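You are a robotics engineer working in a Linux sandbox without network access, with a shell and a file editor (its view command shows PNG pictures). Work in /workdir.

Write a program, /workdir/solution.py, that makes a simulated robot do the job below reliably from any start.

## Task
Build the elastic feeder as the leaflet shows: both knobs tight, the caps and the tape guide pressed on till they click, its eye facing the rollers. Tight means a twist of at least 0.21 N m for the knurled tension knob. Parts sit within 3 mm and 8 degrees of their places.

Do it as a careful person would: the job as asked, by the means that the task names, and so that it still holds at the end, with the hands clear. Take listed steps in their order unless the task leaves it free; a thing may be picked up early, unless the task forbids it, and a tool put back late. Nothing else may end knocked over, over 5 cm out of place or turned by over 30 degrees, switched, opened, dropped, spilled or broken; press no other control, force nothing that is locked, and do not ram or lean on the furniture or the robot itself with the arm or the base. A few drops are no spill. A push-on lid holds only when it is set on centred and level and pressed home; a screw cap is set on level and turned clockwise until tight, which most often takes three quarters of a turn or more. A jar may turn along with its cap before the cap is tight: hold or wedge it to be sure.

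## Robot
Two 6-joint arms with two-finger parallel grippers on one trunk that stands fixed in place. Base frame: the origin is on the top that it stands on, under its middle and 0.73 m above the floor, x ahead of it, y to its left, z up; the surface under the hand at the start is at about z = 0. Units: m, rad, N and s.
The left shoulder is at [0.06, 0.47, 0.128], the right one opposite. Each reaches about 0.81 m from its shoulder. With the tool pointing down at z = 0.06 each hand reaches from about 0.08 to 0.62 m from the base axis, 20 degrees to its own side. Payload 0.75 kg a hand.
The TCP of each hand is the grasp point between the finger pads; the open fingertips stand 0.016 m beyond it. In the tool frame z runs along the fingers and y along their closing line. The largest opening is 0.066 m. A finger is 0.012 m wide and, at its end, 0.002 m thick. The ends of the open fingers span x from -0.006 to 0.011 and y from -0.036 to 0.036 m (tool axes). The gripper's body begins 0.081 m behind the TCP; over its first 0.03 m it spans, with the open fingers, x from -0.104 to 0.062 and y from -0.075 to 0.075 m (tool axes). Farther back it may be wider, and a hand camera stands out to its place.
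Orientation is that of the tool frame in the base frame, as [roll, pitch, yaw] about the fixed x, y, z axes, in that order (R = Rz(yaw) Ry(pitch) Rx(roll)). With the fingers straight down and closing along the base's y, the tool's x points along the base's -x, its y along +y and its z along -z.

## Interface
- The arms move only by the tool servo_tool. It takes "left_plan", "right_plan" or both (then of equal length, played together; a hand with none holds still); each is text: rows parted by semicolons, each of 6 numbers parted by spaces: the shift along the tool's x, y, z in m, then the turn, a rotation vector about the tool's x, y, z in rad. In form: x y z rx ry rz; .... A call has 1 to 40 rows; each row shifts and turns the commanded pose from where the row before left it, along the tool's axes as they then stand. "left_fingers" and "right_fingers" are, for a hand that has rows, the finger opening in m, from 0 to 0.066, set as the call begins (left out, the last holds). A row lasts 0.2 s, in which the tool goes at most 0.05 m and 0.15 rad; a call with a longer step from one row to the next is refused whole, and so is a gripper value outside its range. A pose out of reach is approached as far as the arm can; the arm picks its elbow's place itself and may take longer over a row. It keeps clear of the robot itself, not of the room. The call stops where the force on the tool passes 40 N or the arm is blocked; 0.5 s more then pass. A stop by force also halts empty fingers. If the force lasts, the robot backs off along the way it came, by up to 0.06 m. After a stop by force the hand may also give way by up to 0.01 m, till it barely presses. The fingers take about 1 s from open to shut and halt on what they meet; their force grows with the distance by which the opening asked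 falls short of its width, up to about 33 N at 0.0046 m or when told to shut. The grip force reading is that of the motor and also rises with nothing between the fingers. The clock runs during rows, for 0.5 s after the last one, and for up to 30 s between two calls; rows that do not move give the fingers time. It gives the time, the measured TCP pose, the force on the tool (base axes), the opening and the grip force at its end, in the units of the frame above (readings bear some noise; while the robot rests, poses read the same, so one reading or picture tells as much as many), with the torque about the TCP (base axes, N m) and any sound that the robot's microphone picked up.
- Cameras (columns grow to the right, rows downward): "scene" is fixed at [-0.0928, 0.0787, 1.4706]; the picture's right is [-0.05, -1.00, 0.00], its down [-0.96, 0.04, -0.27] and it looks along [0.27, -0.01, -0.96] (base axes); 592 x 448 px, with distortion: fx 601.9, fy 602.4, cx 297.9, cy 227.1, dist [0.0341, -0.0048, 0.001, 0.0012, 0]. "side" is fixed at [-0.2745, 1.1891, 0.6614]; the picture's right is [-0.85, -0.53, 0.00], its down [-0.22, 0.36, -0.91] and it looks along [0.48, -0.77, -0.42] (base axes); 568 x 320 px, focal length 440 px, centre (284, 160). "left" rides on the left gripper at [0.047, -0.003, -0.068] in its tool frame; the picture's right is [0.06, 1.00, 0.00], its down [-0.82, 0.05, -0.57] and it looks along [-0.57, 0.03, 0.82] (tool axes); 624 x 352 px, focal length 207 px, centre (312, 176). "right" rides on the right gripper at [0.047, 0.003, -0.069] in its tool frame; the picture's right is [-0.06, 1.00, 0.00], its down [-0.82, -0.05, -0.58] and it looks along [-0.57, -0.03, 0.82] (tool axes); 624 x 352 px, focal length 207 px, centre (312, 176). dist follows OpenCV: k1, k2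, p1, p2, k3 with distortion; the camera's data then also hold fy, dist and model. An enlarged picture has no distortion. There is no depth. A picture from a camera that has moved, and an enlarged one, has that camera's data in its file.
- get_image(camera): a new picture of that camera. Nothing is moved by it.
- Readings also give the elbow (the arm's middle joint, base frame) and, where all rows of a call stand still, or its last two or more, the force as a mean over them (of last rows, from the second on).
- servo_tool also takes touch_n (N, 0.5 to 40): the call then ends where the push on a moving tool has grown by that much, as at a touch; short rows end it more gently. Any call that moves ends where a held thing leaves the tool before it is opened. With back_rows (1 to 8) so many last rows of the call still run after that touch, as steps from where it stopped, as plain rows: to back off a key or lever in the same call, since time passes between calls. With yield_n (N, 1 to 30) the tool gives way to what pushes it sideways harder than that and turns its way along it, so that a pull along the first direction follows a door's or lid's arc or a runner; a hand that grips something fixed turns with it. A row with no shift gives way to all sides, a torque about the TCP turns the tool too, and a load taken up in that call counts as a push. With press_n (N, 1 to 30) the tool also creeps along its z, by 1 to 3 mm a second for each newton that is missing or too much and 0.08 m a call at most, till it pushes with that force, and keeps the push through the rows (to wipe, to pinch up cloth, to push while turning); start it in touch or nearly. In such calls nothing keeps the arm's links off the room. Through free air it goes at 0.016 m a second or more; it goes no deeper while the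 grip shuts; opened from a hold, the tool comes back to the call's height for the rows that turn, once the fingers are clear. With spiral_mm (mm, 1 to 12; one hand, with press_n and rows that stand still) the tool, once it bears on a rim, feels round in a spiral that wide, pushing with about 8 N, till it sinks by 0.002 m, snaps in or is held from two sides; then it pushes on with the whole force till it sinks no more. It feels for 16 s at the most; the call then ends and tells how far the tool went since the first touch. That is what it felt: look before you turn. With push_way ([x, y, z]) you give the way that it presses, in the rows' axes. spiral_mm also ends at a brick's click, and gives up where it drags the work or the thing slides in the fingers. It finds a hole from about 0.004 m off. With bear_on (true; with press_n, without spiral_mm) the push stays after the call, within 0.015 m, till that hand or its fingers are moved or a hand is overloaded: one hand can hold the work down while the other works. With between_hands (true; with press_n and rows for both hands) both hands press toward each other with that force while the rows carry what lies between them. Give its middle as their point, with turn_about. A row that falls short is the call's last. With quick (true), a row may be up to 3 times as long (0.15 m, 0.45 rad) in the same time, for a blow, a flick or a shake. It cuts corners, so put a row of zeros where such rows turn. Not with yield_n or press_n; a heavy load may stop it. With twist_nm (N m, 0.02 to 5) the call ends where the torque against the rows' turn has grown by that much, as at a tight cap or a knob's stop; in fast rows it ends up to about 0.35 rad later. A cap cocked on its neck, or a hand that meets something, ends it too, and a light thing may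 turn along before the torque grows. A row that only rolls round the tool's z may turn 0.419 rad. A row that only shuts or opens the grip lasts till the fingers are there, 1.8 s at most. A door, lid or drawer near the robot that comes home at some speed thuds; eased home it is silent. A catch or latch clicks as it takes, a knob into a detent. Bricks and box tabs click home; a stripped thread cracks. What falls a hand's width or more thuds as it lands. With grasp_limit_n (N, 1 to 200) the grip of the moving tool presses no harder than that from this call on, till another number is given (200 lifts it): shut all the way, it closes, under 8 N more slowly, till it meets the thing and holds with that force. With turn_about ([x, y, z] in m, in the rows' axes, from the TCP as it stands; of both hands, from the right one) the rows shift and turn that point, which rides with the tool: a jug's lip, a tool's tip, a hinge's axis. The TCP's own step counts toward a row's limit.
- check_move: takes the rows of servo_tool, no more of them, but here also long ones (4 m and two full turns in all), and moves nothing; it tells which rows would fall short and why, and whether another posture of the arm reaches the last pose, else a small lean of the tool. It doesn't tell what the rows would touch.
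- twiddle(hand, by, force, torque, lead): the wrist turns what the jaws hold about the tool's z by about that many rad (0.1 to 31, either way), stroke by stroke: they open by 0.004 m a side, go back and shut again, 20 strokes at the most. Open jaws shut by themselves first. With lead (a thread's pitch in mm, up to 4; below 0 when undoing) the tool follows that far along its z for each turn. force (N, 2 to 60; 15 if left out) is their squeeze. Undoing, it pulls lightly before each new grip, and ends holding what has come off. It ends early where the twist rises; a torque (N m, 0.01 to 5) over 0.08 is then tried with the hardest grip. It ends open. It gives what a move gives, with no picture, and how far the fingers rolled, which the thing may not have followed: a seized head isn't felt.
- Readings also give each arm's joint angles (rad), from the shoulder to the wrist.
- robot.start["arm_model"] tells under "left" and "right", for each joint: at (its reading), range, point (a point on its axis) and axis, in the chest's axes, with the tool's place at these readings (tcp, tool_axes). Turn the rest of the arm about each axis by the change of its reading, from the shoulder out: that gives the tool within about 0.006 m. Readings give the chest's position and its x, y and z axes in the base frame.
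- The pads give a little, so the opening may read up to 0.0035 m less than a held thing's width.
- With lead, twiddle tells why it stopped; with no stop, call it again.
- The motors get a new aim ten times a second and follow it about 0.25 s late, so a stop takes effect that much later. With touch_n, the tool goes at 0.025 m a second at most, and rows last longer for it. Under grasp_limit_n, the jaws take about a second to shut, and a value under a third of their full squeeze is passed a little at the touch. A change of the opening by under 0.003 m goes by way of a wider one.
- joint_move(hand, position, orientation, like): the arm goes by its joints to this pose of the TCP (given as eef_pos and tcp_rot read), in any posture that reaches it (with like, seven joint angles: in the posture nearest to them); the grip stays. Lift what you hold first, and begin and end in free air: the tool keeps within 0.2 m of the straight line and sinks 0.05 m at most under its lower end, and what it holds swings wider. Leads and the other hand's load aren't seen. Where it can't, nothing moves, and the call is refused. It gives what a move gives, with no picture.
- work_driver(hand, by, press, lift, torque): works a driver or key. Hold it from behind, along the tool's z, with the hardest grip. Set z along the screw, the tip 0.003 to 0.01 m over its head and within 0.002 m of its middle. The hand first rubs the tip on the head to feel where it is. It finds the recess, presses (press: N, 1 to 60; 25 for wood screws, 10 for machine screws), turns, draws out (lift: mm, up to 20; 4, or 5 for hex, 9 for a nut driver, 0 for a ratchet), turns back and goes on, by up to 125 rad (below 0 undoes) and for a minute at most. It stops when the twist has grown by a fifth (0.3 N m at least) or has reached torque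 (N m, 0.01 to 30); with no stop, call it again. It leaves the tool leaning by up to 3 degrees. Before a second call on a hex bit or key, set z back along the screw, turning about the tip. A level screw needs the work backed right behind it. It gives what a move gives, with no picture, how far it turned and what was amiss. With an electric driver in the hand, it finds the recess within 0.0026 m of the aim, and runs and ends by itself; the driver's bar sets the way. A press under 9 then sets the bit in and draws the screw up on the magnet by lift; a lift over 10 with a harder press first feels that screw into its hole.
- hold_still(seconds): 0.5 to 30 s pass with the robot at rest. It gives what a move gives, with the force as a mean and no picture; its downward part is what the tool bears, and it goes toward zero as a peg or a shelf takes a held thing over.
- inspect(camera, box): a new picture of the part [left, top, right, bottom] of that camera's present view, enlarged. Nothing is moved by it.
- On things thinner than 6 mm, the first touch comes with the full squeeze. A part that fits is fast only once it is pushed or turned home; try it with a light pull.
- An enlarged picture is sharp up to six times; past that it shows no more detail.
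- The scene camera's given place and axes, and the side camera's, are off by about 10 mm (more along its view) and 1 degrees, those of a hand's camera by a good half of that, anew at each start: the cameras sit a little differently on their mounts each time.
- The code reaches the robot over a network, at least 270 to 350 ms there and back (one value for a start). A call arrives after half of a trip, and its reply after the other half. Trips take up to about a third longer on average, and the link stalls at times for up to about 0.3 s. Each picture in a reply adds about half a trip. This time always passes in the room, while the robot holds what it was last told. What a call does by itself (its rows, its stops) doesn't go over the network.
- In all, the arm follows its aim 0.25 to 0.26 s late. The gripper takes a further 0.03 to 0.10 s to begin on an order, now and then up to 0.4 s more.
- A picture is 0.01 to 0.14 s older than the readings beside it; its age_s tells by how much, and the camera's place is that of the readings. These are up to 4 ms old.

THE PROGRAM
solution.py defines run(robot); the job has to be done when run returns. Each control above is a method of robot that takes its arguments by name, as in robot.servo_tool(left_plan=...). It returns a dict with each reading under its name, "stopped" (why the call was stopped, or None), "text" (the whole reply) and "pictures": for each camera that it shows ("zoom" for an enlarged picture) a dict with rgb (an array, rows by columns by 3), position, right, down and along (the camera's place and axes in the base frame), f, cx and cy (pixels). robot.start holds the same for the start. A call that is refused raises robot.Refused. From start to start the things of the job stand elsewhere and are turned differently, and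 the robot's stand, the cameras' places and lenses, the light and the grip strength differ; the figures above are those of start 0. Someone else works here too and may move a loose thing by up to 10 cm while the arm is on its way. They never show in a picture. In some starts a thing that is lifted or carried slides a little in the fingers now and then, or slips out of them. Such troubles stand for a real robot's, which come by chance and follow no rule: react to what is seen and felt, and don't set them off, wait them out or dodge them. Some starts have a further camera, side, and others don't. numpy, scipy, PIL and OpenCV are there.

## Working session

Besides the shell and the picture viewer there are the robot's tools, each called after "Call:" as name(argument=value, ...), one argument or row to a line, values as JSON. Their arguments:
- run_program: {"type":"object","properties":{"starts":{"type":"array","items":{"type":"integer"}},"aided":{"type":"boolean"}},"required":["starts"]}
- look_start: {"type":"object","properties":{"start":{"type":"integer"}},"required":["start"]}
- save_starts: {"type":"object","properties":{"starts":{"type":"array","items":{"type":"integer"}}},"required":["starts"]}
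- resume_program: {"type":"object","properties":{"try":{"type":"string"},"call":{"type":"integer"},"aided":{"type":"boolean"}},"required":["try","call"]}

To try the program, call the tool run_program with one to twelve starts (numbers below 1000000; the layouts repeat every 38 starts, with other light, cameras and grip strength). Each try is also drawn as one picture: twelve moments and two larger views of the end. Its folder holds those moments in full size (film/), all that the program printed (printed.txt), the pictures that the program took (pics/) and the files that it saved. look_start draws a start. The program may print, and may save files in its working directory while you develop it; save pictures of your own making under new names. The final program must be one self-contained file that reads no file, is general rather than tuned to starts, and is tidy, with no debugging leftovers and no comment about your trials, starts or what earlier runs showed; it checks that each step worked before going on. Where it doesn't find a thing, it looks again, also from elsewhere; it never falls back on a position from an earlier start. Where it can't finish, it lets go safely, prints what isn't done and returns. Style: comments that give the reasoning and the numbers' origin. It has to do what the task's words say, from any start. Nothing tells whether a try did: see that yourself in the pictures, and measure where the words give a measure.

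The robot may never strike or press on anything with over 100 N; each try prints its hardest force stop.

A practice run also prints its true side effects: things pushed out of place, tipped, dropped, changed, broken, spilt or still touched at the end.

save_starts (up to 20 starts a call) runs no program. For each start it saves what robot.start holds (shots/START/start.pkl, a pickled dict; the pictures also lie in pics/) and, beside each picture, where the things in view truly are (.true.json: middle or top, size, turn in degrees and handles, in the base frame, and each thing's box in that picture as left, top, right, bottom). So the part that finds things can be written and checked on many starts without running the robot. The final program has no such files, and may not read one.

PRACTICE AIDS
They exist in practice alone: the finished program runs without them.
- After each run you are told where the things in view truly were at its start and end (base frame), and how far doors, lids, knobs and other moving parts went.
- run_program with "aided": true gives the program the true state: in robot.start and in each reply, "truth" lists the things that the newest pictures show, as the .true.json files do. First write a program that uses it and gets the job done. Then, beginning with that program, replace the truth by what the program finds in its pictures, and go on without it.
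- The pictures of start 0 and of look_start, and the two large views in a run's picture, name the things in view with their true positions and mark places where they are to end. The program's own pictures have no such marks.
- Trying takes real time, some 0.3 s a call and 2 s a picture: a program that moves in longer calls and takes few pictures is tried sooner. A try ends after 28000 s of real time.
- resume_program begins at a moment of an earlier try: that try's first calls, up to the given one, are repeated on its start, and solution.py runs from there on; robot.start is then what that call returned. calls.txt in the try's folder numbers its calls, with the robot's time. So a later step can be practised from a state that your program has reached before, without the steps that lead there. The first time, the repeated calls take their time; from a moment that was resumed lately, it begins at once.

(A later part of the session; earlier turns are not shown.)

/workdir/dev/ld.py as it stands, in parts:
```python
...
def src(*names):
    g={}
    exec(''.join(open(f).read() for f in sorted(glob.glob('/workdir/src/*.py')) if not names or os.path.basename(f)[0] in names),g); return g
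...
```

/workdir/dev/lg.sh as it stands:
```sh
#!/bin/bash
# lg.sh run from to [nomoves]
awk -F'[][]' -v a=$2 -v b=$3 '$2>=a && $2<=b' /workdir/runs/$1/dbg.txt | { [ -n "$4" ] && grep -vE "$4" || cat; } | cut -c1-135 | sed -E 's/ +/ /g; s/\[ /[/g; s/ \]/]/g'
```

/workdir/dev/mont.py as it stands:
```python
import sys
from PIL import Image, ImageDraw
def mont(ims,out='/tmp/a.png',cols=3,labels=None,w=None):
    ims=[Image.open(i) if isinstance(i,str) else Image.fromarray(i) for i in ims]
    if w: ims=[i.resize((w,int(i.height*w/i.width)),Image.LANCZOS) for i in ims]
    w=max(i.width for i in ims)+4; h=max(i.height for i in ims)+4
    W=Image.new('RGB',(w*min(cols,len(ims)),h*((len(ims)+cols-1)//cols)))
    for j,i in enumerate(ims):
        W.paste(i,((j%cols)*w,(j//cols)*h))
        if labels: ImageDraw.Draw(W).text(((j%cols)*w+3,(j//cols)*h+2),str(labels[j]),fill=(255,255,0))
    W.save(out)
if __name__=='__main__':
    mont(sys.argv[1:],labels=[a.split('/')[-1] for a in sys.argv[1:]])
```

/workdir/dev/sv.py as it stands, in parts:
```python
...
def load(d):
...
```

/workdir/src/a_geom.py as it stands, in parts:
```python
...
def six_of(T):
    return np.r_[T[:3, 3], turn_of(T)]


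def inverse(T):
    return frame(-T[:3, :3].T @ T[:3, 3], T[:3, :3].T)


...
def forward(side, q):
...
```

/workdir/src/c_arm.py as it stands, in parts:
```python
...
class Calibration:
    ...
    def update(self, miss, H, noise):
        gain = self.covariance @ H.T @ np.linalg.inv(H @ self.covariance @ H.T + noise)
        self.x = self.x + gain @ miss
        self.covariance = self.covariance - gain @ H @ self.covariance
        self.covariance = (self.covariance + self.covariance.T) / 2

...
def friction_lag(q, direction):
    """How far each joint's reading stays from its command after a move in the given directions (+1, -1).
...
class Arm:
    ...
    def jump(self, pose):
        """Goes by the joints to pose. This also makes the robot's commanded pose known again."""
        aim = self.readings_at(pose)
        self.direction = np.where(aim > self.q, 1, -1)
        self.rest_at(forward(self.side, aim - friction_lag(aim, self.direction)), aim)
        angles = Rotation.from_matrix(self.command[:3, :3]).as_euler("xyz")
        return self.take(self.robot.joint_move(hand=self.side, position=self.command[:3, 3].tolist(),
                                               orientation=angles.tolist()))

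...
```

```bash
cd /workdir; ls runs; ls runs/014* | head -50
```

```text
001_start0
003_start0
004_start0
004_start1
004_start8
005_start0
005_start8
006_start0
007_start0
008_start0
009_start0
010_start0
011_start0
012_start0
012_start1
012_start11
012_start15
012_start17
012_start2
012_start3
012_start4
012_start5
012_start6
012_start8
012_start9
013_start1
013_start17
013_start4
014_start0
014_start1
014_start17
014_start4
runs/014_start0:
calls.txt
dbg.txt
film
film.png
log.pkl
pics
printed.txt
solution.py

runs/014_start1:
calls.txt
dbg.txt
film
film.png
log.pkl
pics
printed.txt
solution.py

runs/014_start17:
calls.txt
dbg.txt
film
film.png
log.pkl
pics
printed.txt
solution.py

runs/014_start4:
calls.txt
dbg.txt
film
film.png
log.pkl
pics
printed.txt
solution.py
```

View /workdir/runs/014_start0/film.png

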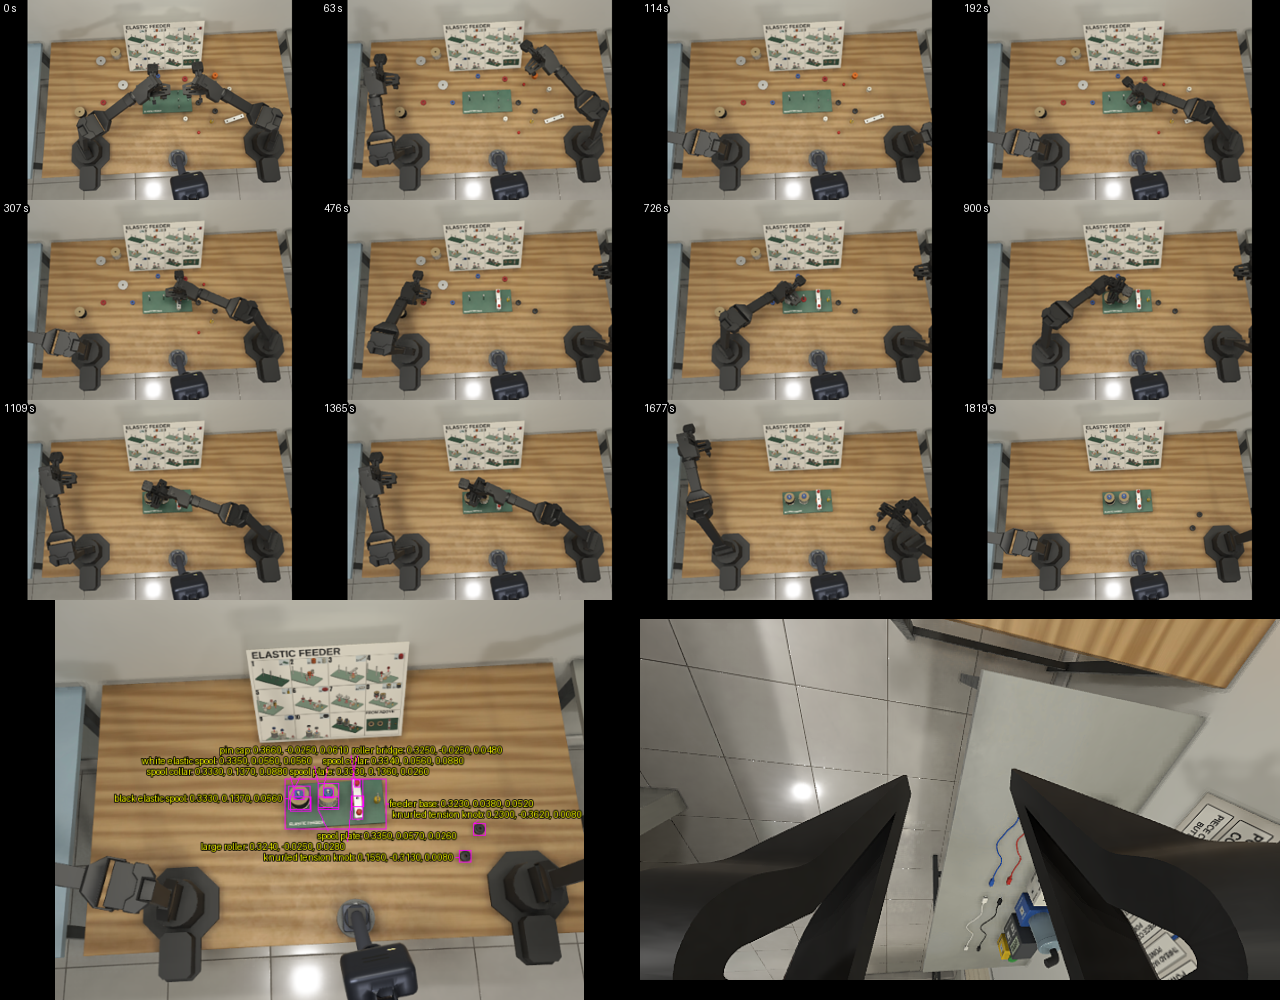

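```bash
cd /workdir && cat dev/ld.py dev/jl.py dev/jl2.py dev/fv.py dev/c7.py dev/c10.py
```

```text
import sys,pickle,glob,os; sys.path.insert(0,'/workdir/dev'); sys.path.insert(0,'/workdir')
os.environ.setdefault("OPENBLAS_NUM_THREADS","1")
import numpy as np, cv2
cv2.setNumThreads(1)
import ctypes; _l=ctypes.CDLL("libc.so.6"); _l.mallopt(-3,1<<25); _l.mallopt(-1,1<<30)
from PIL import Image
from mont import mont
np.set_printoptions(precision=4,suppress=True,linewidth=200)
def src(*names):
    g={}
    exec(''.join(open(f).read() for f in sorted(glob.glob('/workdir/src/*.py')) if not names or os.path.basename(f)[0] in names),g); return g
class Run:
    def __init__(s,d):
        s.d=d if os.path.isdir(d) else glob.glob('/workdir/runs/'+d)[0]; L=pickle.load(open(s.d+'/log.pkl','rb')); s.start,s.calls,s.keep=L['start'],L['calls'],L['keep']
        s.files={}
        fs=[f for f in sorted(glob.glob(s.d+'/pics/*.png'),key=lambda f:int(os.path.basename(f).split('_')[0])) if int(os.path.basename(f).split('_')[0])>0]
        idx=[i+1 for i,c in enumerate(s.calls) if isinstance(c[2],dict) and c[2].get('pictures')]
        fs=fs[len(fs)-len(idx):]
        s.files=dict(zip(idx,fs))
    def data(s,n):
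        d=dict(list(s.calls[n-1][2]['pictures'].values())[0]); d['rgb']=np.array(Image.open(s.files[n]).convert('RGB')); return d
# joint lags: python jl.py run from to
from ld import *
G=src('a','b','c'); globals().update(G)
L=pickle.load(open('/workdir/runs/%s/log.pkl'%sys.argv[1],'rb')); a,b=int(sys.argv[2]),int(sys.argv[3]); t0=None
for n,s,aim,q,trim,d in L['keep']['moves']:
    r=L['calls'][n-1][2]
    if a<=n<=b:
        g=aim+trim; print(n,s[0],'dt %.1f'%(r['time']-t0),'q',q.round(2),'q-goal',((q-g)*1e3).round().astype(int),'lagmodel',(friction_lag(g,d)*1e3).round().astype(int),'trim',(trim*1e3).round().astype(int))
    t0=r['time']
from ld import *
G=src('a','b','c'); globals().update(G)
for d in sys.argv[1:]:
  L=pickle.load(open('/workdir/runs/%s/log.pkl'%d,'rb'))
  print(d,'stops',[i+1 for i,c in enumerate(L['calls']) if isinstance(c[2],dict) and c[2]['stopped']], set(l[:60] for c in L['calls'] if isinstance(c[2],dict) and c[0]=='servo_tool' for l in c[2]['text'].split('\n') if not l.startswith(('left_','right_','time','chest','left joints','right joints','stops so'))))
  for side in ('left','right'):
    M=[(n,aim+trim,q,dr) for n,s,aim,q,trim,dr in L['keep']['moves'] if s==side]
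    for k in range(0,len(M),60):
        B=M[k:k+60]; S=np.array([six_of(inverse(forward(side,g))@forward(side,q)) for n,g,q,dr in B])
        R=np.array([q-g for n,g,q,dr in B])
        print(' ',side[0],B[0][0],B[-1][0],'q-goal med',(np.median(R,0)*1e3).round().astype(int),'iqr',(np.subtract(*np.percentile(R,[75,25],axis=0))*1e3).round().astype(int),'tool',(np.median(S,0)*1e3).round(1))
# view fits: python fv.py run:call ...
from ld import *
G=src('a','b','c','d'); globals().update(G)
RC={}
def getrun(d):
    if d not in RC: RC[d]=Run(d)
    return RC[d]
def picture(r,n):
    p=Picture(r.data(n)); k=r.keep['pics'][n]; p.pose=k[0]; p.tool=k[3]; p.side=k[1]
    if k[4] is not None: p.balance(k[4])
    return p
def overlay(p,shape,pose,col=(0,255,255),im=None):
    im=p.rgb.astype(np.uint8).copy() if im is None else im
    for u in p.pixels(apply(pose,shape.details(inverse(pose)[:3,3])[0])): cv2.circle(im,tuple(np.round(u*8).astype(int).tolist()),8,col,-1,cv2.LINE_AA,3)
    return im
if __name__=='__main__':
    ims=[];labs=[]
    for a in sys.argv[1:]:
        d,ns=a.split(':'); r=getrun(d)
        for n in map(int,ns.split(',')):
            p=picture(r,n); f=[f for f in r.keep['fits'] if f[2]==n]
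            ims.append(overlay(p,SHAPES[f[0][1]],f[0][3]) if f else p.rgb.astype(np.uint8)); labs.append('%s:%d '%(d,n)+('%s %.2f %.2f'%(f[0][0],f[0][4],f[0][5]) if f else ''))
    mont(ims,cols=3 if len(ims)>4 else 2,labels=labs)
from c5 import *
from scipy.optimize import minimize
def views(kind,tags,maxn,minscore=.3,runs=RUNS):
    out=[(getrun(d),f) for d in runs for f in getrun(d).keep['fits'] if f[1]==kind and f[0] in tags and f[4]>minscore]
    return [[picture(r,f[2]),f[3],f[0],f] for r,f in out[::max(1,len(out)//maxn)]]
def pose_fit(v,sh,first,turns=0):
    p,pose,tag,f=v
    if tag!='hand':
        ref=inverse(p.pose) if tag=='table' else f[6]; T=inverse(ref)@pose
        g=ref@frame((*T[:2,3],0),about_z(heading(T[:,0]))); s=span(2*MM*first,MM)
        return fit_shape(p,sh,stepped(g,steps_of(s,s,0,0,0,turns)),np.array([.5*MM,.5*MM,.15*MM,.002,.002,.02*np.any(turns)]))
    s=span(2*MM*first,MM)
    return fit_shape(p,sh,stepped(pose,steps_of(s,s,s,0,0,turns)),np.array([.7*MM]*3+[.02,.02,.02*np.any(turns)]))
def tune(V,make,x,turns=0,rounds=4):
    for k in range(rounds):
        sh=make(x); S=[]
        for v in V: v[1],s=pose_fit(v,sh,k==0,turns); S.append(s)
        def cost(y):
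            sh=make(y); return -np.mean([crispness(p,T[None],sh.details(inverse(T)[:3,3]),(0.25 if k<2 else .15)*MM)[0] for p,T,_,_ in V])+0.002*np.sum((y-x)**2)
        x=x.copy()
        for i in list(range(len(x)))*1:
            c=[(cost(x+np.eye(len(x))[i]*d),d) for d in (-.6,-.3,-.1,0,.1,.3,.6)]; x[i]+=min(c)[1]
        print(k,'%.3f'%np.mean(S),x.round(2),flush=True)
    return x,S
if __name__=='__main__':
    V=views('knob',('table',),10)
    for n in (18,20,22,24):
        print(n,np.round([pose_fit(v,Knob(n),1,np.arange(0,360/n,2)*DEG)[1] for v in V],2))
from c7 import *
def check(kind,sh,turns=0,maxn=60):
    # first fit after a pick: part stands on the table; repeat fits: scatter in the tool frame
    first=[];jit=[];sc=[]
    for d in RUNS:
        r=getrun(d); F=r.keep['fits']; last=None; k=0
        for i,f in enumerate(F):
            if f[1]!=kind or f[0]!='hand': last=None; k=0; continue
            k+=1
            if k>7: continue
            v=[picture(r,f[2]),f[3],'hand',f]; v[1],_=pose_fit(v,sh,2,turns); pose,s=pose_fit(v,sh,1,turns); p=v[0]; sc.append(s)
            T=p.pose@pose; H=inverse(p.tool)@T
            if F[i-1][0]=='table': first.append([T[2,3]/MM,*(p.tool[:3,:3].T@(T[:3,2]-UP))[:2]/DEG])
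            elif last is not None: jit.append([*(H-last)[:3,3]/MM,*(H-last)[:2,2]/DEG])
            last=H
    print(kind,'score %.2f min %.2f'%(np.mean(sc),np.min(sc)),'first z,tx,ty',np.median(first,0).round(1),'+-',np.std(first,0).round(1),'jitter',np.percentile(np.abs(jit),75,axis=0).round(2),flush=True)
if __name__=='__main__':
    check('knob',Round('black',[(14.9,3.7),(14.9,14.7),(14.5,15),(4.4,15)]))
    check('knob',Round('black',[(14.9,3.7),(14.55,15),(4.4,15)]))
    check('knob',Knob(24,15.3,14.55,4.2,14,14.45,15,4.38),np.arange(0,15,3)*DEG)
    for k in SHAPES:
        if k!='knob': check(k,SHAPES[k],span(1*DEG,1*DEG) if k=='bridge' else 0)
```

```bash
cd /workdir/dev && cat > d1.py <<'EOF'
from ld import *
import collections,re
C=collections.Counter(); ex={}
for d in ['014_start0','014_start1','014_start4','014_start17']:
  L=pickle.load(open('/workdir/runs/%s/log.pkl'%d,'rb'))
  for i,c in enumerate(L['calls']):
    if isinstance(c[2],dict) and c[0] in('servo_tool','joint_move'):
      for l in c[2]['text'].split('\n'):
        if not l.startswith(('left_','right_','time','chest')):
          k=re.sub(r'[-\d.]+','#',l)[:260]; C[k]+=1; ex.setdefault(k,[]).append((d[9:],i+1))
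for k,n in C.most_common(): print(n,k,ex[k][:5])
print(L['calls'][60][0],L['calls'][60][2].keys()); print(L['calls'][0][2]['text'])
EOF
python d1.py; python jl2.py 014_start1 | tail -8
```

```text
1025 right joints allow a turn about the tool's z of: [#, #] [('0', 4), ('0', 18), ('0', 19), ('0', 21), ('0', 23)]
898 left joints allow a turn about the tool's z of: [#, #] [('0', 3), ('0', 6), ('0', 7), ('0', 9), ('0', 11)]
861 stops so far: #, the hardest at # N [('4', 90), ('4', 92), ('4', 93), ('4', 94), ('4', 95)]
10 heard: snap [('0', 207), ('0', 250), ('0', 290), ('4', 271), ('4', 333)]
3 left hand out of reach, approached as far as the arm can: row # (row #: the arm would meet the robot's body; short by # m and # rad) [('0', 442), ('0', 443), ('0', 444)]
3 right hand out of reach, approached as far as the arm can: row # (row #: the arm would meet the robot's body; short by # m and # rad) [('0', 1002), ('0', 1003), ('0', 1004)]
3 heard: pop [('1', 330), ('17', 309), ('17', 316)]
3 stopped in row # (right hand): the force on the tool passed its limit at # N (the readings are from after the stop); the commanded pose is now the measured one [('4', 90), ('4', 93), ('17', 384)]
2 right hand out of reach, approached as far as the arm can: row # (row #: joint # at its end (# is at the shoulder); short by # m and # rad) [('0', 1046), ('4', 20)]
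2 heard: thud [('4', 773), ('17', 976)]
2 stopped in row # (left hand): the held thing left the tool; the commanded pose is now the measured one [('4', 852), ('17', 597)]
1 stopped in row # (right hand): the held thing left the tool; the commanded pose is now the measured one [('0', 917)]
1 stopped in row # (left hand): the force on the tool passed its limit at # N (the readings are from after the stop); the commanded pose is now the measured one [('17', 461)]
inspect dict_keys(['stopped', 'text', '3.35 times; it has an f, cx and cy of its own', 'pictures'])
time: 2.2
left_eef_pos: [0.33, 0.4999, 0.3017]
left_tcp_rot: [-3.138, 0.001, 3.14]
left_force: [3.2, 0.7, 1.9]
left_torque: [0.01, 0.08, -0.01]
left_grip_width: 0.0663
left_finger_force: 0.1
left_joint angles: [-0.113, -0.264, 0.0, 1.606, 0.003, 1.799, -0.115]
left_elbow: [0.0402, 0.4689, 0.4305]
right_eef_pos: [0.3038, -0.1827, 0.2801]
right_tcp_rot: [-3.133, -0.007, -3.138]
right_force: [0.1, -0.8, -1.2]
right_torque: [0.07, -0.03, -0.03]
right_grip_width: 0.066
right_finger_force: 0.0
right_joint angles: [0.867, 0.084, 0.0, 1.293, 0.0, 1.775, 0.864]
right_elbow: [0.1145, -0.406, 0.4218]
chest position: [-0.0001, -0.0001, 0.1281]
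chest axes: [[1.0, 0.0001, 0.0], [-0.0001, 1.0, 0.0], [0.0, 0.0, 1.0]]
014_start1 stops [] {'heard: pop'}
  l 3 331 q-goal med [ 0  3  4  1 -4  1] iqr [ 2 11 10  3  5  5] tool [ 0.2 -0.2  2.2 -0.7  1.4  2.9]
  r 4 133 q-goal med [ 0 -1  3  2  5  0] iqr [ 3  5 11  4  6  5] tool [ 1.7  0.1  0.2 -0.9  5.4  1. ]
  r 134 278 q-goal med [ 0 -2  9  4  1  0] iqr [3 4 9 3 7 4] tool [ 1.9 -0.1  1.2 -0.4  5.9  0. ]
  r 279 332 q-goal med [-1 -8  2  3  9 -1] iqr [ 4 17  8  4 17  7] tool [ 2.4  0.4 -2.7 -3.4  1.7 -0.5]
```

```bash
cd /workdir/dev && cat > d2.py <<'EOF'
from ld import *
G=src('a','b','c'); globals().update(G)
# fit a world-frame offset D of the command per window, from free-air moves
for d,side,hi in [('014_start0','right',910),('014_start0','left',440),('014_start17','right',380),('014_start17','left',460)]:
  L=pickle.load(open('/workdir/runs/%s/log.pkl'%d,'rb'))
  M=[(n,aim+trim,q,dr) for n,s,aim,q,trim,dr in L['keep']['moves'] if s==side and n<hi and np.linalg.norm(L['calls'][n-1][2][s+'_force'])<30 and L['calls'][n-1][1][s+'_plan'].count(';')>5 and not L['calls'][n-1][1][s+'_plan'].startswith('0.000000 0.000000 0.000000')]
  print(d,side,len(M))
  for k in range(0,len(M),8):
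    B=M[k:k+8]
    R=np.array([q-g for n,g,q,dr in B])
    S=np.array([six_of(forward(side,q)@inverse(forward(side,g)))[3:] for n,g,q,dr in B])
    P=np.array([(forward(side,q)-forward(side,g))[:3,3] for n,g,q,dr in B])
    print('  ',B[0][0],B[-1][0],'q',(np.median(R,0)*1e3).round().astype(int),'world rot',(np.median(S,0)*1e3).round().astype(int),'+-',(S.std(0)*1e3).round().astype(int),'pos',(np.median(P,0)*1e3).round(1))
EOF
python d2.py
```

```text
014_start0 right 36
   19 90 q [ 1 -3 -2 -3  1  1] world rot [ 0 -3 -1] +- [3 2 4] pos [0.4 0.1 1.6]
   100 186 q [-1 -1 -2 -2  0  0] world rot [ 1 -3  0] +- [5 4 4] pos [1.2 0.8 1.3]
   212 335 q [-2  0 -4 -1 -2 -2] world rot [ 4 -4  1] +- [2 3 3] pos [1.8 0.4 0.3]
   342 797 q [-2  0 -9 -1  3 -2] world rot [-1 -3  1] +- [7 3 4] pos [ 1.6 -0.   1.2]
   803 819 q [ -2  -4  -3  -1   1 -10] world rot [ 0 -7  6] +- [8 4 3] pos [ 1.7 -0.1  1.8]
014_start0 left 8
   299 435 q [ 2 -5 -4 -1  6  5] world rot [-2 -5 -3] +- [3 2 3] pos [1. 0. 3.]
014_start17 right 21
   46 133 q [-1  0  3  2  1  0] world rot [ 2  2 -2] +- [3 3 4] pos [-0.7  0.5  0.2]
   159 247 q [-1 -5  7  2 -4 -1] world rot [3 0 0] +- [2 5 3] pos [-1.4 -0.9  0.6]
   250 334 q [ -6  -5  20   2 -13  -1] world rot [-1  2 -5] +- [5 5 2] pos [-1.8 -3.7 -2.5]
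014_start17 left 5
   7 458 q [-6 -4  5  0  5 -2] world rot [ 8  4 -2] +- [5 5 3] pos [-3.3  1.2  0.5]
```

```bash
cd /workdir && dev/lg.sh 014_start17 585 612 'base'; echo; dev/lg.sh 014_start0 905 925 base; echo; dev/lg.sh 014_start4 842 856 base; grep -c . runs/014_start0/dbg.txt; cat runs/014_start17/printed.txt | head -20
```

```text
[585] on pin plate [0.3 -0.2 -0.5] 0.69
[586] . l 7 [298. 75. 131.] err [0.2 -0.2 0.4] F [0. -1. -2.] w 66.1 
[586] DONE the plate on the outer spindle
[586] == the plate on the inner spindle left cost 0.0 direct [0.23 0.469] tilt 0.00
[587] . l 26 [234. 467. 85.] err [1.5 -1.7 2.3] F [3. 0. -1.] w 66.1 
[589] measure plate [0.1 -0.2] yaw 0 z -0.2 0.88
[590] . l 9 [230. 466. 36.] err [2.5 -3.4 5.] F [1. 1. 2.] w 66.1 
[591] . l 2 [228. 468. 32.] err [1. -1.4 0.7] F [-0. 1. 3.] w 66.1 
[592] measure plate [-0.7 0.5] yaw 0 z 0.8 0.81
[593] . l 3 [230. 467. 23.] err [3. -3.7 5.] F [0. -1. 2.] w 66.1 
[594] . l 2 [227. 470. 18.] err [0.5 -0.6 -0.3] F [1. -0. 2.] w 66.1 
[595] . l 5 [227. 470. 17.] err [0.2 -0.4 -0.7] F [1. -1. 7.] w 56.2 
[596] load plate [2.3 0.8 16.5] moved [0. 0.1 0.7] [-0.2 -0.4 -0.] 0.83
[597] . l 35 [244. 457. 92.] err [-64.3 460.1 -46.5] F [3. -1. -1.] w 0.0 stopped in row 8 (left hand): the held thing left the too
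[597] SETBACK the plate slipped out
[598] . l 13 [143. 466. 224.] err [-1. 1.8 3.5] F [2. -0. 2.] w 66.2 
[599] new plate [0.225 0.462] 0.9 []
[599] == the plate on the inner spindle left cost 0.0 direct [0.225 0.462] tilt 0.00
[600] . l 11 [227. 463. 90.] err [-0.3 1.3 7.3] F [-0. -0. 1.] w 66.2 
[602] measure plate [-0.4 0.3] yaw 0 z -0.3 0.87
[603] . l 9 [228. 464. 37.] err [1.3 0.6 6.] F [0. -0. 2.] w 66.2 
[604] . l 2 [227. 464. 30.] err [-0.3 0.3 -0.7] F [0. 0. 2.] w 66.2 
[605] measure plate [-0.5 0.4] yaw 0 z 0.9 0.82
[606] . l 3 [228. 465. 24.] err [1.6 0.4 5.6] F [0. 0. 1.] w 66.2 
[607] . l 2 [228. 465. 19.] err [1.8 1.2 0.6] F [0. -0. 2.] w 66.2 
[608] . l 5 [228. 465. 18.] err [1.6 1. 0.3] F [1. 0. 7.] w 55.8 
[609] load plate [3.7 0.7 17.7] moved [-0.4 1.5 0.5] [0.3 -0.1 0.] 0.82
[610] . l 34 [306. -2. 141.] err [-3.2 2.1 0.4] F [-1. 2. -1.] w 55.8 
[611] load plate [3.7 0.7 17.9] moved [0. 0. -0.1] [-0. -0.4 0.] 0.71
[612] offset [-3.35 -4.22] miss 5.39 over entry 18.6 [0.5 -0.1 -0.]

[905] . r 2 [322. 122. 124.] err [0.5 0.9 -9.] F [3. 7. 3.] w 28.1 
[906] . r 6 [322. 122. 124.] err [0.5 1. 2.5] F [3. 6. 6.] w 28.1 
[907] load knob [-4.3 -1.7 29.2] moved [-0.2 0.2 -0.2] [0.2 0.2 -0.] 0.35
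[908] load knob [-4.2 -1.6 28.9] moved [0. -0. 0.] [-0.2 -0.1 -0.] 0.37
[909] offset [-1.48 0.5] miss 1.56 over entry -5.1 [0.4 1.8 0.1]
[910] . r 5 [323. 122. 125.] err [1.2 1.2 -16.3] F [-4. -6. -2.] w 28.1 
[910] SETBACK the knob won't go onto the pin
[911] . r 6 [323. 119. 163.] err [1.7 -1.9 1.9] F [-0. -1. -1.] w 28.1 
[912] . r 32 [190. -333. 97.] err [3.2 0.7 1.9] F [2. 1. -1.] w 28.1 
[914] load knob [-4.8 -1.7 30.] moved [-0.4 0.7 -0.6] [-0.1 -0.3 0.1] 0.36
[915] load knob [-4.8 -1.7 29.7] moved [-0.3 0.6 -0.3] [1. 0.5 -0.1] 0.39
[916] . r 9 [192. -336. 39.] err [4.7 -0.7 1.9] F [1. 0. 2.] w 0.0 
[917] . r 2 [192. -336. 39.] err [4.6 -0.6 1.8] F [1. -0. -0.] w 0.0 stopped in row 1 (right hand): the held thing left the too
[918] . r 6 [196. -334. 29.] err [8.3 0.8 5.2] F [0. 0. 2.] w 0.0 
[918] SETBACK the knob slipped out
[918] == the knob on the outer spindle right cost 3.6 direct [0.249 -0.23] tilt 0.48
[919] . r 10 [253. -234. 90.] err [2.7 0.6 5.1] F [0. 0. 1.] w 45.9 
[921] measure knob [0.3 -0.4] yaw 0 z 1.0 0.52
[922] . r 7 [252. -234. 42.] err [2.4 1.6 4.3] F [1. -0. 2.] w 45.9 
[923] . r 2 [250. -236. 37.] err [0.1 -0.7 -1.4] F [-1. -0. 0.] w 45.9 
[924] measure knob [0.1 -0.5] yaw 0 z 1.0 0.45
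[925] . r 4 [253. -234. 25.] err [3.1 1.5 4.7] F [-0. 1. 2.] w 45.9 

[842] . l 5 [180. 157. 116.] err [0.2 2. -4.7] F [0. -1. 1.] w 30.1 
[843] . l 4 [179. 155. 142.] err [-0.6 0. -2.] F [-1. -0. 0.] w 45.5 
[845] . l 4 [179. 154. 117.] err [-0.2 -0.5 -3.1] F [1. -0. 2.] w 45.5 
[846] . l 5 [180. 155. 115.] err [0.5 0.5 -5.] F [0. -0. 1.] w 7.0 
[846] SETBACK the fingers missed the knob
[847] . l 5 [180. 155. 115.] err [0.2 0.6 -5.4] F [0. -0. 1.] w 29.9 
[848] . l 4 [179. 156. 141.] err [-0.5 0.8 -3.5] F [0. -0. 2.] w 45.1 
[850] . l 4 [179. 154. 117.] err [-0.4 -0.5 -3.] F [2. 0. 2.] w 45.1 
[851] . l 5 [180. 154. 117.] err [0.4 -0.5 -3.6] F [1. 0. 6.] w 6.9 
[851] SETBACK the fingers missed the knob
[851] UNFINISHED the fingers missed the knob
[852] . l 38 [192. 159. 138.] err [71.8 -601.4 -161.9] F [0. -1. 1.] w 0.2 stopped in row 4 (left hand): the held thing left the 
[852] SETBACK the left arm was stopped: stopped in row 4 (left hand): the held thing left the tool; the commanded pose is now the measu
[853] . l 5 [189. 158. 138.] err [-2.3 -0.7 -0.2] F [0. -1. 1.] w 29.7 
[854] . l 38 [119. 759. 300.] err [-1.5 -1.1 0.2] F [-0. -0. -2.] w 29.7 
[855] . r 18 [119. -762. 293.] err [-1.2 -2.3 -7.] F [-1. 3. -3.] w 37.7 
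[856] real 1604 cpu 105
1279
Stopped because the fingers missed the knob. Not done: the knob on the outer spindle.
```

```bash
cd /workdir && dev/lg.sh 014_start0 425 441 'base'; echo; dev/lg.sh 014_start4 280 292 base; for r in 0 1 4 17; do echo $r; grep -E "SETBACK|UNFIN" runs/014_start$r/dbg.txt | cut -c1-90; done
```

```text
[425] . l 2 [331. 135. 126.] err [0.2 1.4 -1.1] F [-0. 0. -1.] w 56.8 
[426] . l 2 [330. 134. 125.] err [-0.8 1. -1.5] F [-1. 1. -1.] w 56.8 
[427] load plate [2.2 0. 18.4] moved [-0. 0. 0.] [-0.5 -0.3 0.] 0.74
[428] offset [-0.38 -0.9] miss 0.97 over entry 2.4 [0.2 0.1 0.]
[429] . l 2 [330. 134. 124.] err [-0.4 0.8 -2.2] F [-2. 2. -1.] w 56.8 
[430] . l 2 [330. 133. 124.] err [-0.3 -0.2 -2.5] F [-0. 1. -0.] w 56.8 
[431] . l 6 [332. 132. 117.] err [1.6 -1.5 2.2] F [2. -0. 9.] w 56.5 
[432] load plate [2.9 0.5 17.9] moved [-0.8 -0.1 0.5] [-1.1 2.3 0.] 0.28
[433] load plate [3.1 0.5 19.2] moved [-0.9 -0.2 -0.8] [-15.4 21.3 -0.2] 0.5
[434] offset [1.07 1.09] miss 1.53 over entry -7.3 [-14.6 20.6 -0.]
[435] . l 7 [327. 140. 134.] err [0.9 -0.2 -0.8] F [2. -2. 0.] w 56.5 
[436] load plate [4.4 0.4 18.2] moved [-1.2 -1.1 0.4] [-2.5 4.5 -0.1] 0.56
[437] offset [-0.78 -0.3] miss 0.84 over entry 11.0 [-2.1 4.2 -0.1]
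[437] SETBACK the plate sits too badly in the fingers
[438] . l 4 [326. 141. 156.] err [0.5 1.5 0.5] F [0. -0. -3.] w 56.5 
[439] . l 32 [247. 385. 90.] err [1.1 -1.8 1.8] F [2. -2. -1.] w 56.5 
[441] load plate [5.7 0.2 17.] moved [-1.3 -1.3 0.4] [-0.7 1.6 -0.1] 0.77

[280] measure cap [0.1 0.3] yaw 0 z 0.3 0.75
[281] . l 7 [393. 110. 34.] err [-2.8 -0.8 -4.7] F [1. -1. 1.] w 32.4 
[282] . l 2 [395. 111. 33.] err [-0.8 0.2 -5.8] F [-0. 0. 1.] w 32.4 
[283] measure cap [0.4 0.3] yaw 0 z 0.6 0.75
[284] . l 5 [393. 110. 14.] err [-2.5 -1.1 -4.8] F [0. -2. 7.] w 32.2 
[285] . l 2 [394. 109. 14.] err [-2.4 -1.3 -4.8] F [-2. -1. 9.] w 32.0 
[286] . l 5 [395. 110. 14.] err [-1.2 -1.1 -4.7] F [-1. -1. 10.] w 14.8 
[287] load cap [1.1 -0. 13.] moved [0.9 -1.7 1.3] [0.7 -4.3 0.] 0.67
[288] . l 12 [258. 9. 91.] err [-2.8 -0. -0.8] F [1. -1. 2.] w 14.8 
[289] load cap [1.9 -0.2 13.3] moved [-0.8 -0.2 -0.3] [-0.9 3.6 -0.] 0.7
[290] offset [-1.19 -3.43] miss 3.63 over entry 15.8 [-1.6 3.9 -0.5]
[290] SETBACK the cap sits too badly in the fingers
[291] . l 4 [257. 7. 111.] err [-3.3 -2.1 -0.5] F [-0. -1. -1.] w 14.8 
[292] . l 19 [232. 291. 81.] err [-0.4 1.1 -2.6] F [2. -2. 0.] w 14.8 
0
[437] SETBACK the plate sits too badly in the fingers
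[797] SETBACK the knob won't go onto the pin
[910] SETBACK the knob won't go onto the pin
[918] SETBACK the knob slipped out
[993] SETBACK the knob won't go onto the pin
[997] SETBACK the place to put the knob down is taken
[1015] SETBACK the fingers missed the knob
[1022] SETBACK the knob isn't where it was seen
[1026] SETBACK the knob isn't where it was seen
[1070] SETBACK the knob isn't where it was seen
[1073] SETBACK the knob isn't where it was seen
[1117] SETBACK the knob isn't where it was seen
[1120] SETBACK the knob isn't where it was seen
[1120] UNFINISHED the knob isn't where it was seen
1
[329] UNFINISHED the cap on the front pin won't go home
4
[93] SETBACK the right arm was stopped: stopped in row 2 (right hand): the force on the to
[97] SETBACK the large roller isn't where it was seen
[290] SETBACK the cap sits too badly in the fingers
[784] SETBACK the fingers missed the knob
[790] SETBACK the fingers missed the knob
[796] SETBACK the fingers missed the knob
[803] SETBACK the fingers missed the knob
[809] SETBACK the fingers missed the knob
[815] SETBACK the fingers missed the knob
[821] SETBACK the fingers missed the knob
[827] SETBACK the fingers missed the knob
[834] SETBACK the fingers missed the knob
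[841] SETBACK the fingers missed the knob
[846] SETBACK the fingers missed the knob
[851] SETBACK the fingers missed the knob
[851] UNFINISHED the fingers missed the knob
[852] SETBACK the left arm was stopped: stopped in row 4 (left hand): the held thing left 
17
[322] SETBACK things lie otherwise than planned
[597] SETBACK the plate slipped out
[926] SETBACK the knob won't go onto the pin
[986] SETBACK the fingers missed the knob
[992] SETBACK the fingers missed the knob
[998] SETBACK the fingers missed the knob
[1004] SETBACK the fingers missed the knob
[1011] SETBACK the fingers missed the knob
[1017] SETBACK the fingers missed the knob
[1024] SETBACK the fingers missed the knob
[1031] SETBACK the fingers missed the knob
[1037] SETBACK the fingers missed the knob
[1043] SETBACK the fingers missed the knob
[1049] SETBACK the fingers missed the knob
[1056] SETBACK the fingers missed the knob
[1056] UNFINISHED the fingers missed the knob
```

```bash
cd /workdir/dev && python fv.py 014_start0:427,433,436,441 && cd .. && dev/lg.sh 014_start0 405 426 'base'
```

```text
[405] . l 3 [435. 286. 22.] err [1.4 -1.6 3.6] F [0. -0. 2.] w 65.5 
[406] . l 2 [435. 288. 18.] err [0.7 0.3 -0.1] F [0. 0. 1.] w 65.5 
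[407] . l 5 [434. 288. 18.] err [0.5 0.4 -0.5] F [-0. 0. 4.] w 56.8 
[408] load plate [2.4 0.1 18.2] moved [-0.6 0.5 -0.7] [-0.3 0.1 0.] 0.81
[409] . l 14 [331. 133. 144.] err [1.1 -0. 3.6] F [1. -0. 1.] w 56.8 
[410] load plate [2.2 0.1 18.4] moved [0.1 0.1 -0.2] [0.2 -0.6 0.] 0.72
[411] offset [1.21 0.1] miss 1.21 over entry 21.3 [0.5 -0.9 0.]
[412] . l 3 [331. 133. 130.] err [0.3 -0.5 3.5] F [0. -1. 1.] w 56.8 
[413] . l 2 [331. 134. 127.] err [0.2 0.6 0.2] F [0. -1. 1.] w 56.8 
[414] . l 2 [330. 133. 126.] err [-0.6 -0.2 -1.1] F [-1. 0. 0.] w 56.8 
[415] load plate [2.3 0.1 18.3] moved [-0. -0. 0.1] [0. 0. -0.] 0.73
[416] offset [0.58 -1.02] miss 1.17 over entry 2.9 [-0. 0.1 0.1]
[417] . l 2 [330. 133. 125.] err [-0.6 -0.4 -1.4] F [-0. 1. -0.] w 56.8 
[418] . l 2 [331. 133. 124.] err [0.6 -0.3 -2.9] F [1. -1. 0.] w 56.8 
[419] load plate [2.3 0.1 18.3] moved [-0. 0. -0.] [-0.1 0. 0.] 0.75
[420] offset [0.22 0.23] miss 0.32 over entry 0.9 [0.3 0.2 0.1]
[421] . l 4 [331. 132. 130.] err [-0.1 -1.4 2.9] F [-0. -0. 1.] w 56.8 
[422] . l 2 [331. 133. 127.] err [0.1 -0.1 0.4] F [0. 0. 1.] w 56.8 
[423] load plate [2.2 0. 18.5] moved [0.1 -0. -0.1] [0.7 0.2 -0.] 0.72
[424] offset [0.6 -0.1] miss 0.61 over entry 4.1 [1. 0.2 0.]
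[425] . l 2 [331. 135. 126.] err [0.2 1.4 -1.1] F [-0. 0. -1.] w 56.8 
[426] . l 2 [330. 134. 125.] err [-0.8 1. -1.5] F [-1. 1. -1.] w 56.8 
```

View /tmp/a.png

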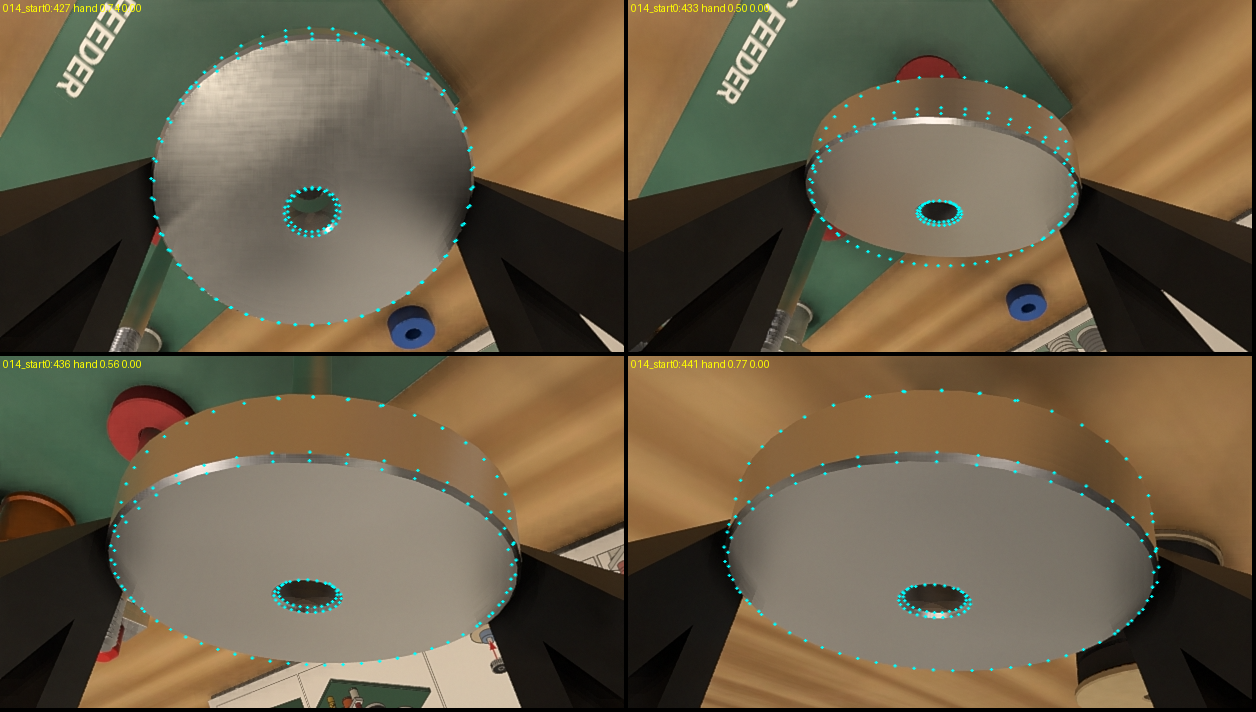

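```bash
cd /workdir/dev && cat > d3.py <<'EOF'
from ld import *
G=src('a','b','c'); globals().update(G)
d,a,b=sys.argv[1],int(sys.argv[2]),int(sys.argv[3])
L=pickle.load(open('/workdir/runs/%s/log.pkl'%d,'rb')); K=L['keep']; mv={m[0]:m for m in K['moves']}
mounts=K['cal'][2]
for n in range(a,b+1):
    c=L['calls'][n-1]; r=c[2]
    if n in mv:
        _,s,aim,q,trim,dr=mv[n]; g=aim+trim; cmd=g-friction_lag(g,dr)
        print(n,'t %.1f'%r['time'],'rows',c[1][s+'_plan'].count(';')+1,'goal',((g-g0)*1e3).round().astype(int) if n>a else g.round(2),'q-cmd',((q-cmd)*1e3).round(1),'dir',''.join('+' if x>0 else '-' for x in dr))
        if n==a: g0=g
    elif n in K['pics']:
        print(n,'   pic',' '*40,'q-cmd',((K['pics'][n][2]-cmd)*1e3).round(1))
EOF
python d3.py 014_start0 409 431
```

```text
409 t 636.0 rows 14 goal [-0.89  0.27  1.51 -0.01  1.33 -0.03] q-cmd [ 4.6 -1.  -3.3 -2.7  2.2  8.9] dir -+++--
410    pic                                          q-cmd [ 2.7 -0.1 -4.6 -1.5  3.2  5.1]
411    pic                                          q-cmd [ 2.7  0.3 -4.4 -1.5  3.2  5.1]
412 t 638.7 rows 3 goal [  0  17  22   4 -30   1] q-cmd [ 2.9  2.4 -8.2 -3.5 10.1  0.6] dir -+++-+
413 t 640.0 rows 2 goal [  0  20  30   5 -37  -3] q-cmd [ 1.5  0.5 -6.2  2.5  9.2  1.5] dir -+++--
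414 t 641.2 rows 2 goal [  0  20  30   2 -40   1] q-cmd [ 1.3  3.6 -7.1  4.2 11.3 -6.1] dir -++--+
415    pic                                          q-cmd [-0.2  2.7 -4.9  5.2  9.1 -8.9]
416    pic                                          q-cmd [-0.4  2.7 -4.6  5.2  9.  -9. ]
417 t 643.6 rows 2 goal [  0  20  30   7 -40   2] q-cmd [ 1.2  4.5 -6.5 -5.4 11.6  0.5] dir -+++-+
418 t 644.8 rows 2 goal [  0  20  30  11 -41  -5] q-cmd [ 1.2  5.2 -2.3 -3.4  3.1  6.5] dir -+++--
419    pic                                          q-cmd [-0.5  4.  -0.6 -1.9  1.2  3.9]
420    pic                                          q-cmd [-0.5  4.3 -0.6 -1.8  1.4  3.9]
421 t 647.6 rows 4 goal [  0  16  24   4 -32   1] q-cmd [ 1.2  3.7 -8.1 -0.3  7.9  2.5] dir -++---
422 t 648.9 rows 2 goal [  0  19  30   9 -36   0] q-cmd [ 1.2  1.8 -6.7 -4.   5.6  3.8] dir -+++--
423    pic                                          q-cmd [-0.8  2.4 -7.5 -2.7  4.4  0.1]
424    pic                                          q-cmd [-0.8  2.7 -7.3 -2.7  4.3 -0. ]
425 t 651.2 rows 2 goal [  0  19  31  11 -34   0] q-cmd [ 1.1  3.2 -4.  -0.  -0.1  2.5] dir -++++-
426 t 652.5 rows 2 goal [  0  19  31   5 -38   0] q-cmd [ 1.5  3.  -2.4  4.3  7.4 -3.2] dir -++--+
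427    pic                                          q-cmd [-0.4  3.  -2.1  5.3  6.8 -7.4]
428    pic                                          q-cmd [-0.8  3.3 -2.1  5.4  6.8 -7.6]
429 t 654.8 rows 2 goal [  0  19  31   7 -42   0] q-cmd [ 1.4  5.2 -2.9 -2.  11.7  4.4] dir -+++--
430 t 656.1 rows 2 goal [  0  19  31   6 -46  -2] q-cmd [ 1.4  6.1 -3.5  0.  12.3  4.8] dir -++---
431 t 658.1 rows 6 goal [  0  29  57   6 -83  -2] q-cmd [ 2.  -2.4 -6.9  2.6  6.3  5.3] dir -++---
```

```bash
cd /workdir/dev && cat > d4.py <<'EOF'
from ld import *
G=src('a','b','c'); globals().update(G)
for d in ['014_start0','014_start4','014_start17']:
  L=pickle.load(open('/workdir/runs/%s/log.pkl'%d,'rb')); K=L['keep']; mv={m[0]:m for m in K['moves']}
  for side in ('left','right'):
    A=[];B=[];J=[]
    for n,m in mv.items():
        if m[1]==side and n+1 in K['pics'] and K['pics'][n+1][1]==side:
            plan=L['calls'][n-1][1][side+'_plan']; still=set(plan)<=set('0. ;-')
            (A if still else B).append((K['pics'][n+1][2]-m[3])*1e3)
            J.append((np.delete(L['calls'][n-1][2][side+'_joint angles'],2)-m[3])*1e3)
    print(d,side,'still',len(A),np.mean(A,0).round(1),np.std(A,0).round(1),'| moved',np.mean(B,0).round(1),np.std(B,0).round(1),'| joints-IK',np.mean(J,0).round(1),np.std(J,0).round(1))
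print(L['start']['pictures']['left'], L['calls'][59][2]['pictures'])
EOF
python d4.py
```

```text
014_start0 left still 15 [-1.5 -1.1  1.3  0.6 -1.2 -2.9] [0.6 1.3 2.6 0.8 1.9 1. ] | moved [-1.5 -0.9  1.4  0.5 -1.3 -2.7] [0.9 1.7 3.2 0.9 2.1 1.4] | joints-IK [1422.     1.7   -2.2   95.3    1.1 -303.7] [ 748.8    0.9    1.3  286.     1.2 1103.4]
014_start0 right still 20 [-0.1  0.3 -0.3  0.3  0.9 -0.4] [0.6 0.7 1.2 1.1 1.3 0.9] | moved [-0.  -0.4  1.   0.   0.4 -0.4] [1.  3.  5.8 1.4 3.1 1.5] | joints-IK [ 0.   1.9 -2.6 -0.1  1.3 -0.7] [0.8 1.9 3.5 1.2 2.2 1.4]
014_start4 left still 23 [ 0.2 -0.2 -0.1 -0.1  0.3 -0. ] [0.6 0.9 1.2 0.7 1.2 0.9] | moved [-0.3  0.1 -0.   0.1  0.1 -0.6] [0.7 0.8 1.2 0.8 1.  1.1] | joints-IK [2040.9    1.7   -2.1  -61.2    1.2  568.2] [ 742.6    0.9    1.1   31.     1.1 1709.9]
014_start4 right still 11 [-0.8  0.1  0.8 -0.2 -1.4 -1.2] [0.6 1.3 2.2 1.2 1.2 1.4] | moved [-0.5 -0.1  1.9 -0.4 -1.9 -0.4] [0.5 1.3 2.3 1.  1.4 1.5] | joints-IK [-0.   1.9 -2.4  0.3  1.1 -0.9] [0.7 0.8 1.2 1.1 1.2 1. ]
014_start17 left still 18 [-1.9 -0.3 -0.1 -0.3  0.8 -2.2] [0.9 1.1 1.2 1.2 0.8 1.5] | moved [-1.5 -0.2  0.2  0.2  0.1 -2.3] [1.1 1.  1.7 0.8 1.6 1.3] | joints-IK [1848.5    1.9   -2.4 -117.8    1.3  529.7] [ 637.5    1.     1.3   31.5    1.2 1696.7]
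014_start17 right still 21 [-0.4 -0.3 -0.1 -0.   1.1 -0.9] [0.4 0.8 1.5 1.3 1.4 1.3] | moved [-0.1 -0.4  0.5  0.1  1.  -1.1] [0.4 1.1 2.  1.  1.6 1.1] | joints-IK [ 0.1  1.8 -2.4  0.2  1.2 -0.9] [0.8 1.  1.5 1.  1.3 1.1]
{'position': array([0.3032, 0.0543, 0.3223]), 'right': array([-0.0592,  0.9981,  0.011 ]), 'down': array([0.8202, 0.0423, 0.5705]), 'along': array([ 0.5689,  0.0428, -0.8212]), 'f': 206.7, 'cx': 312.0, 'cy': 176.0, 'age_s': 0.033} {}
```

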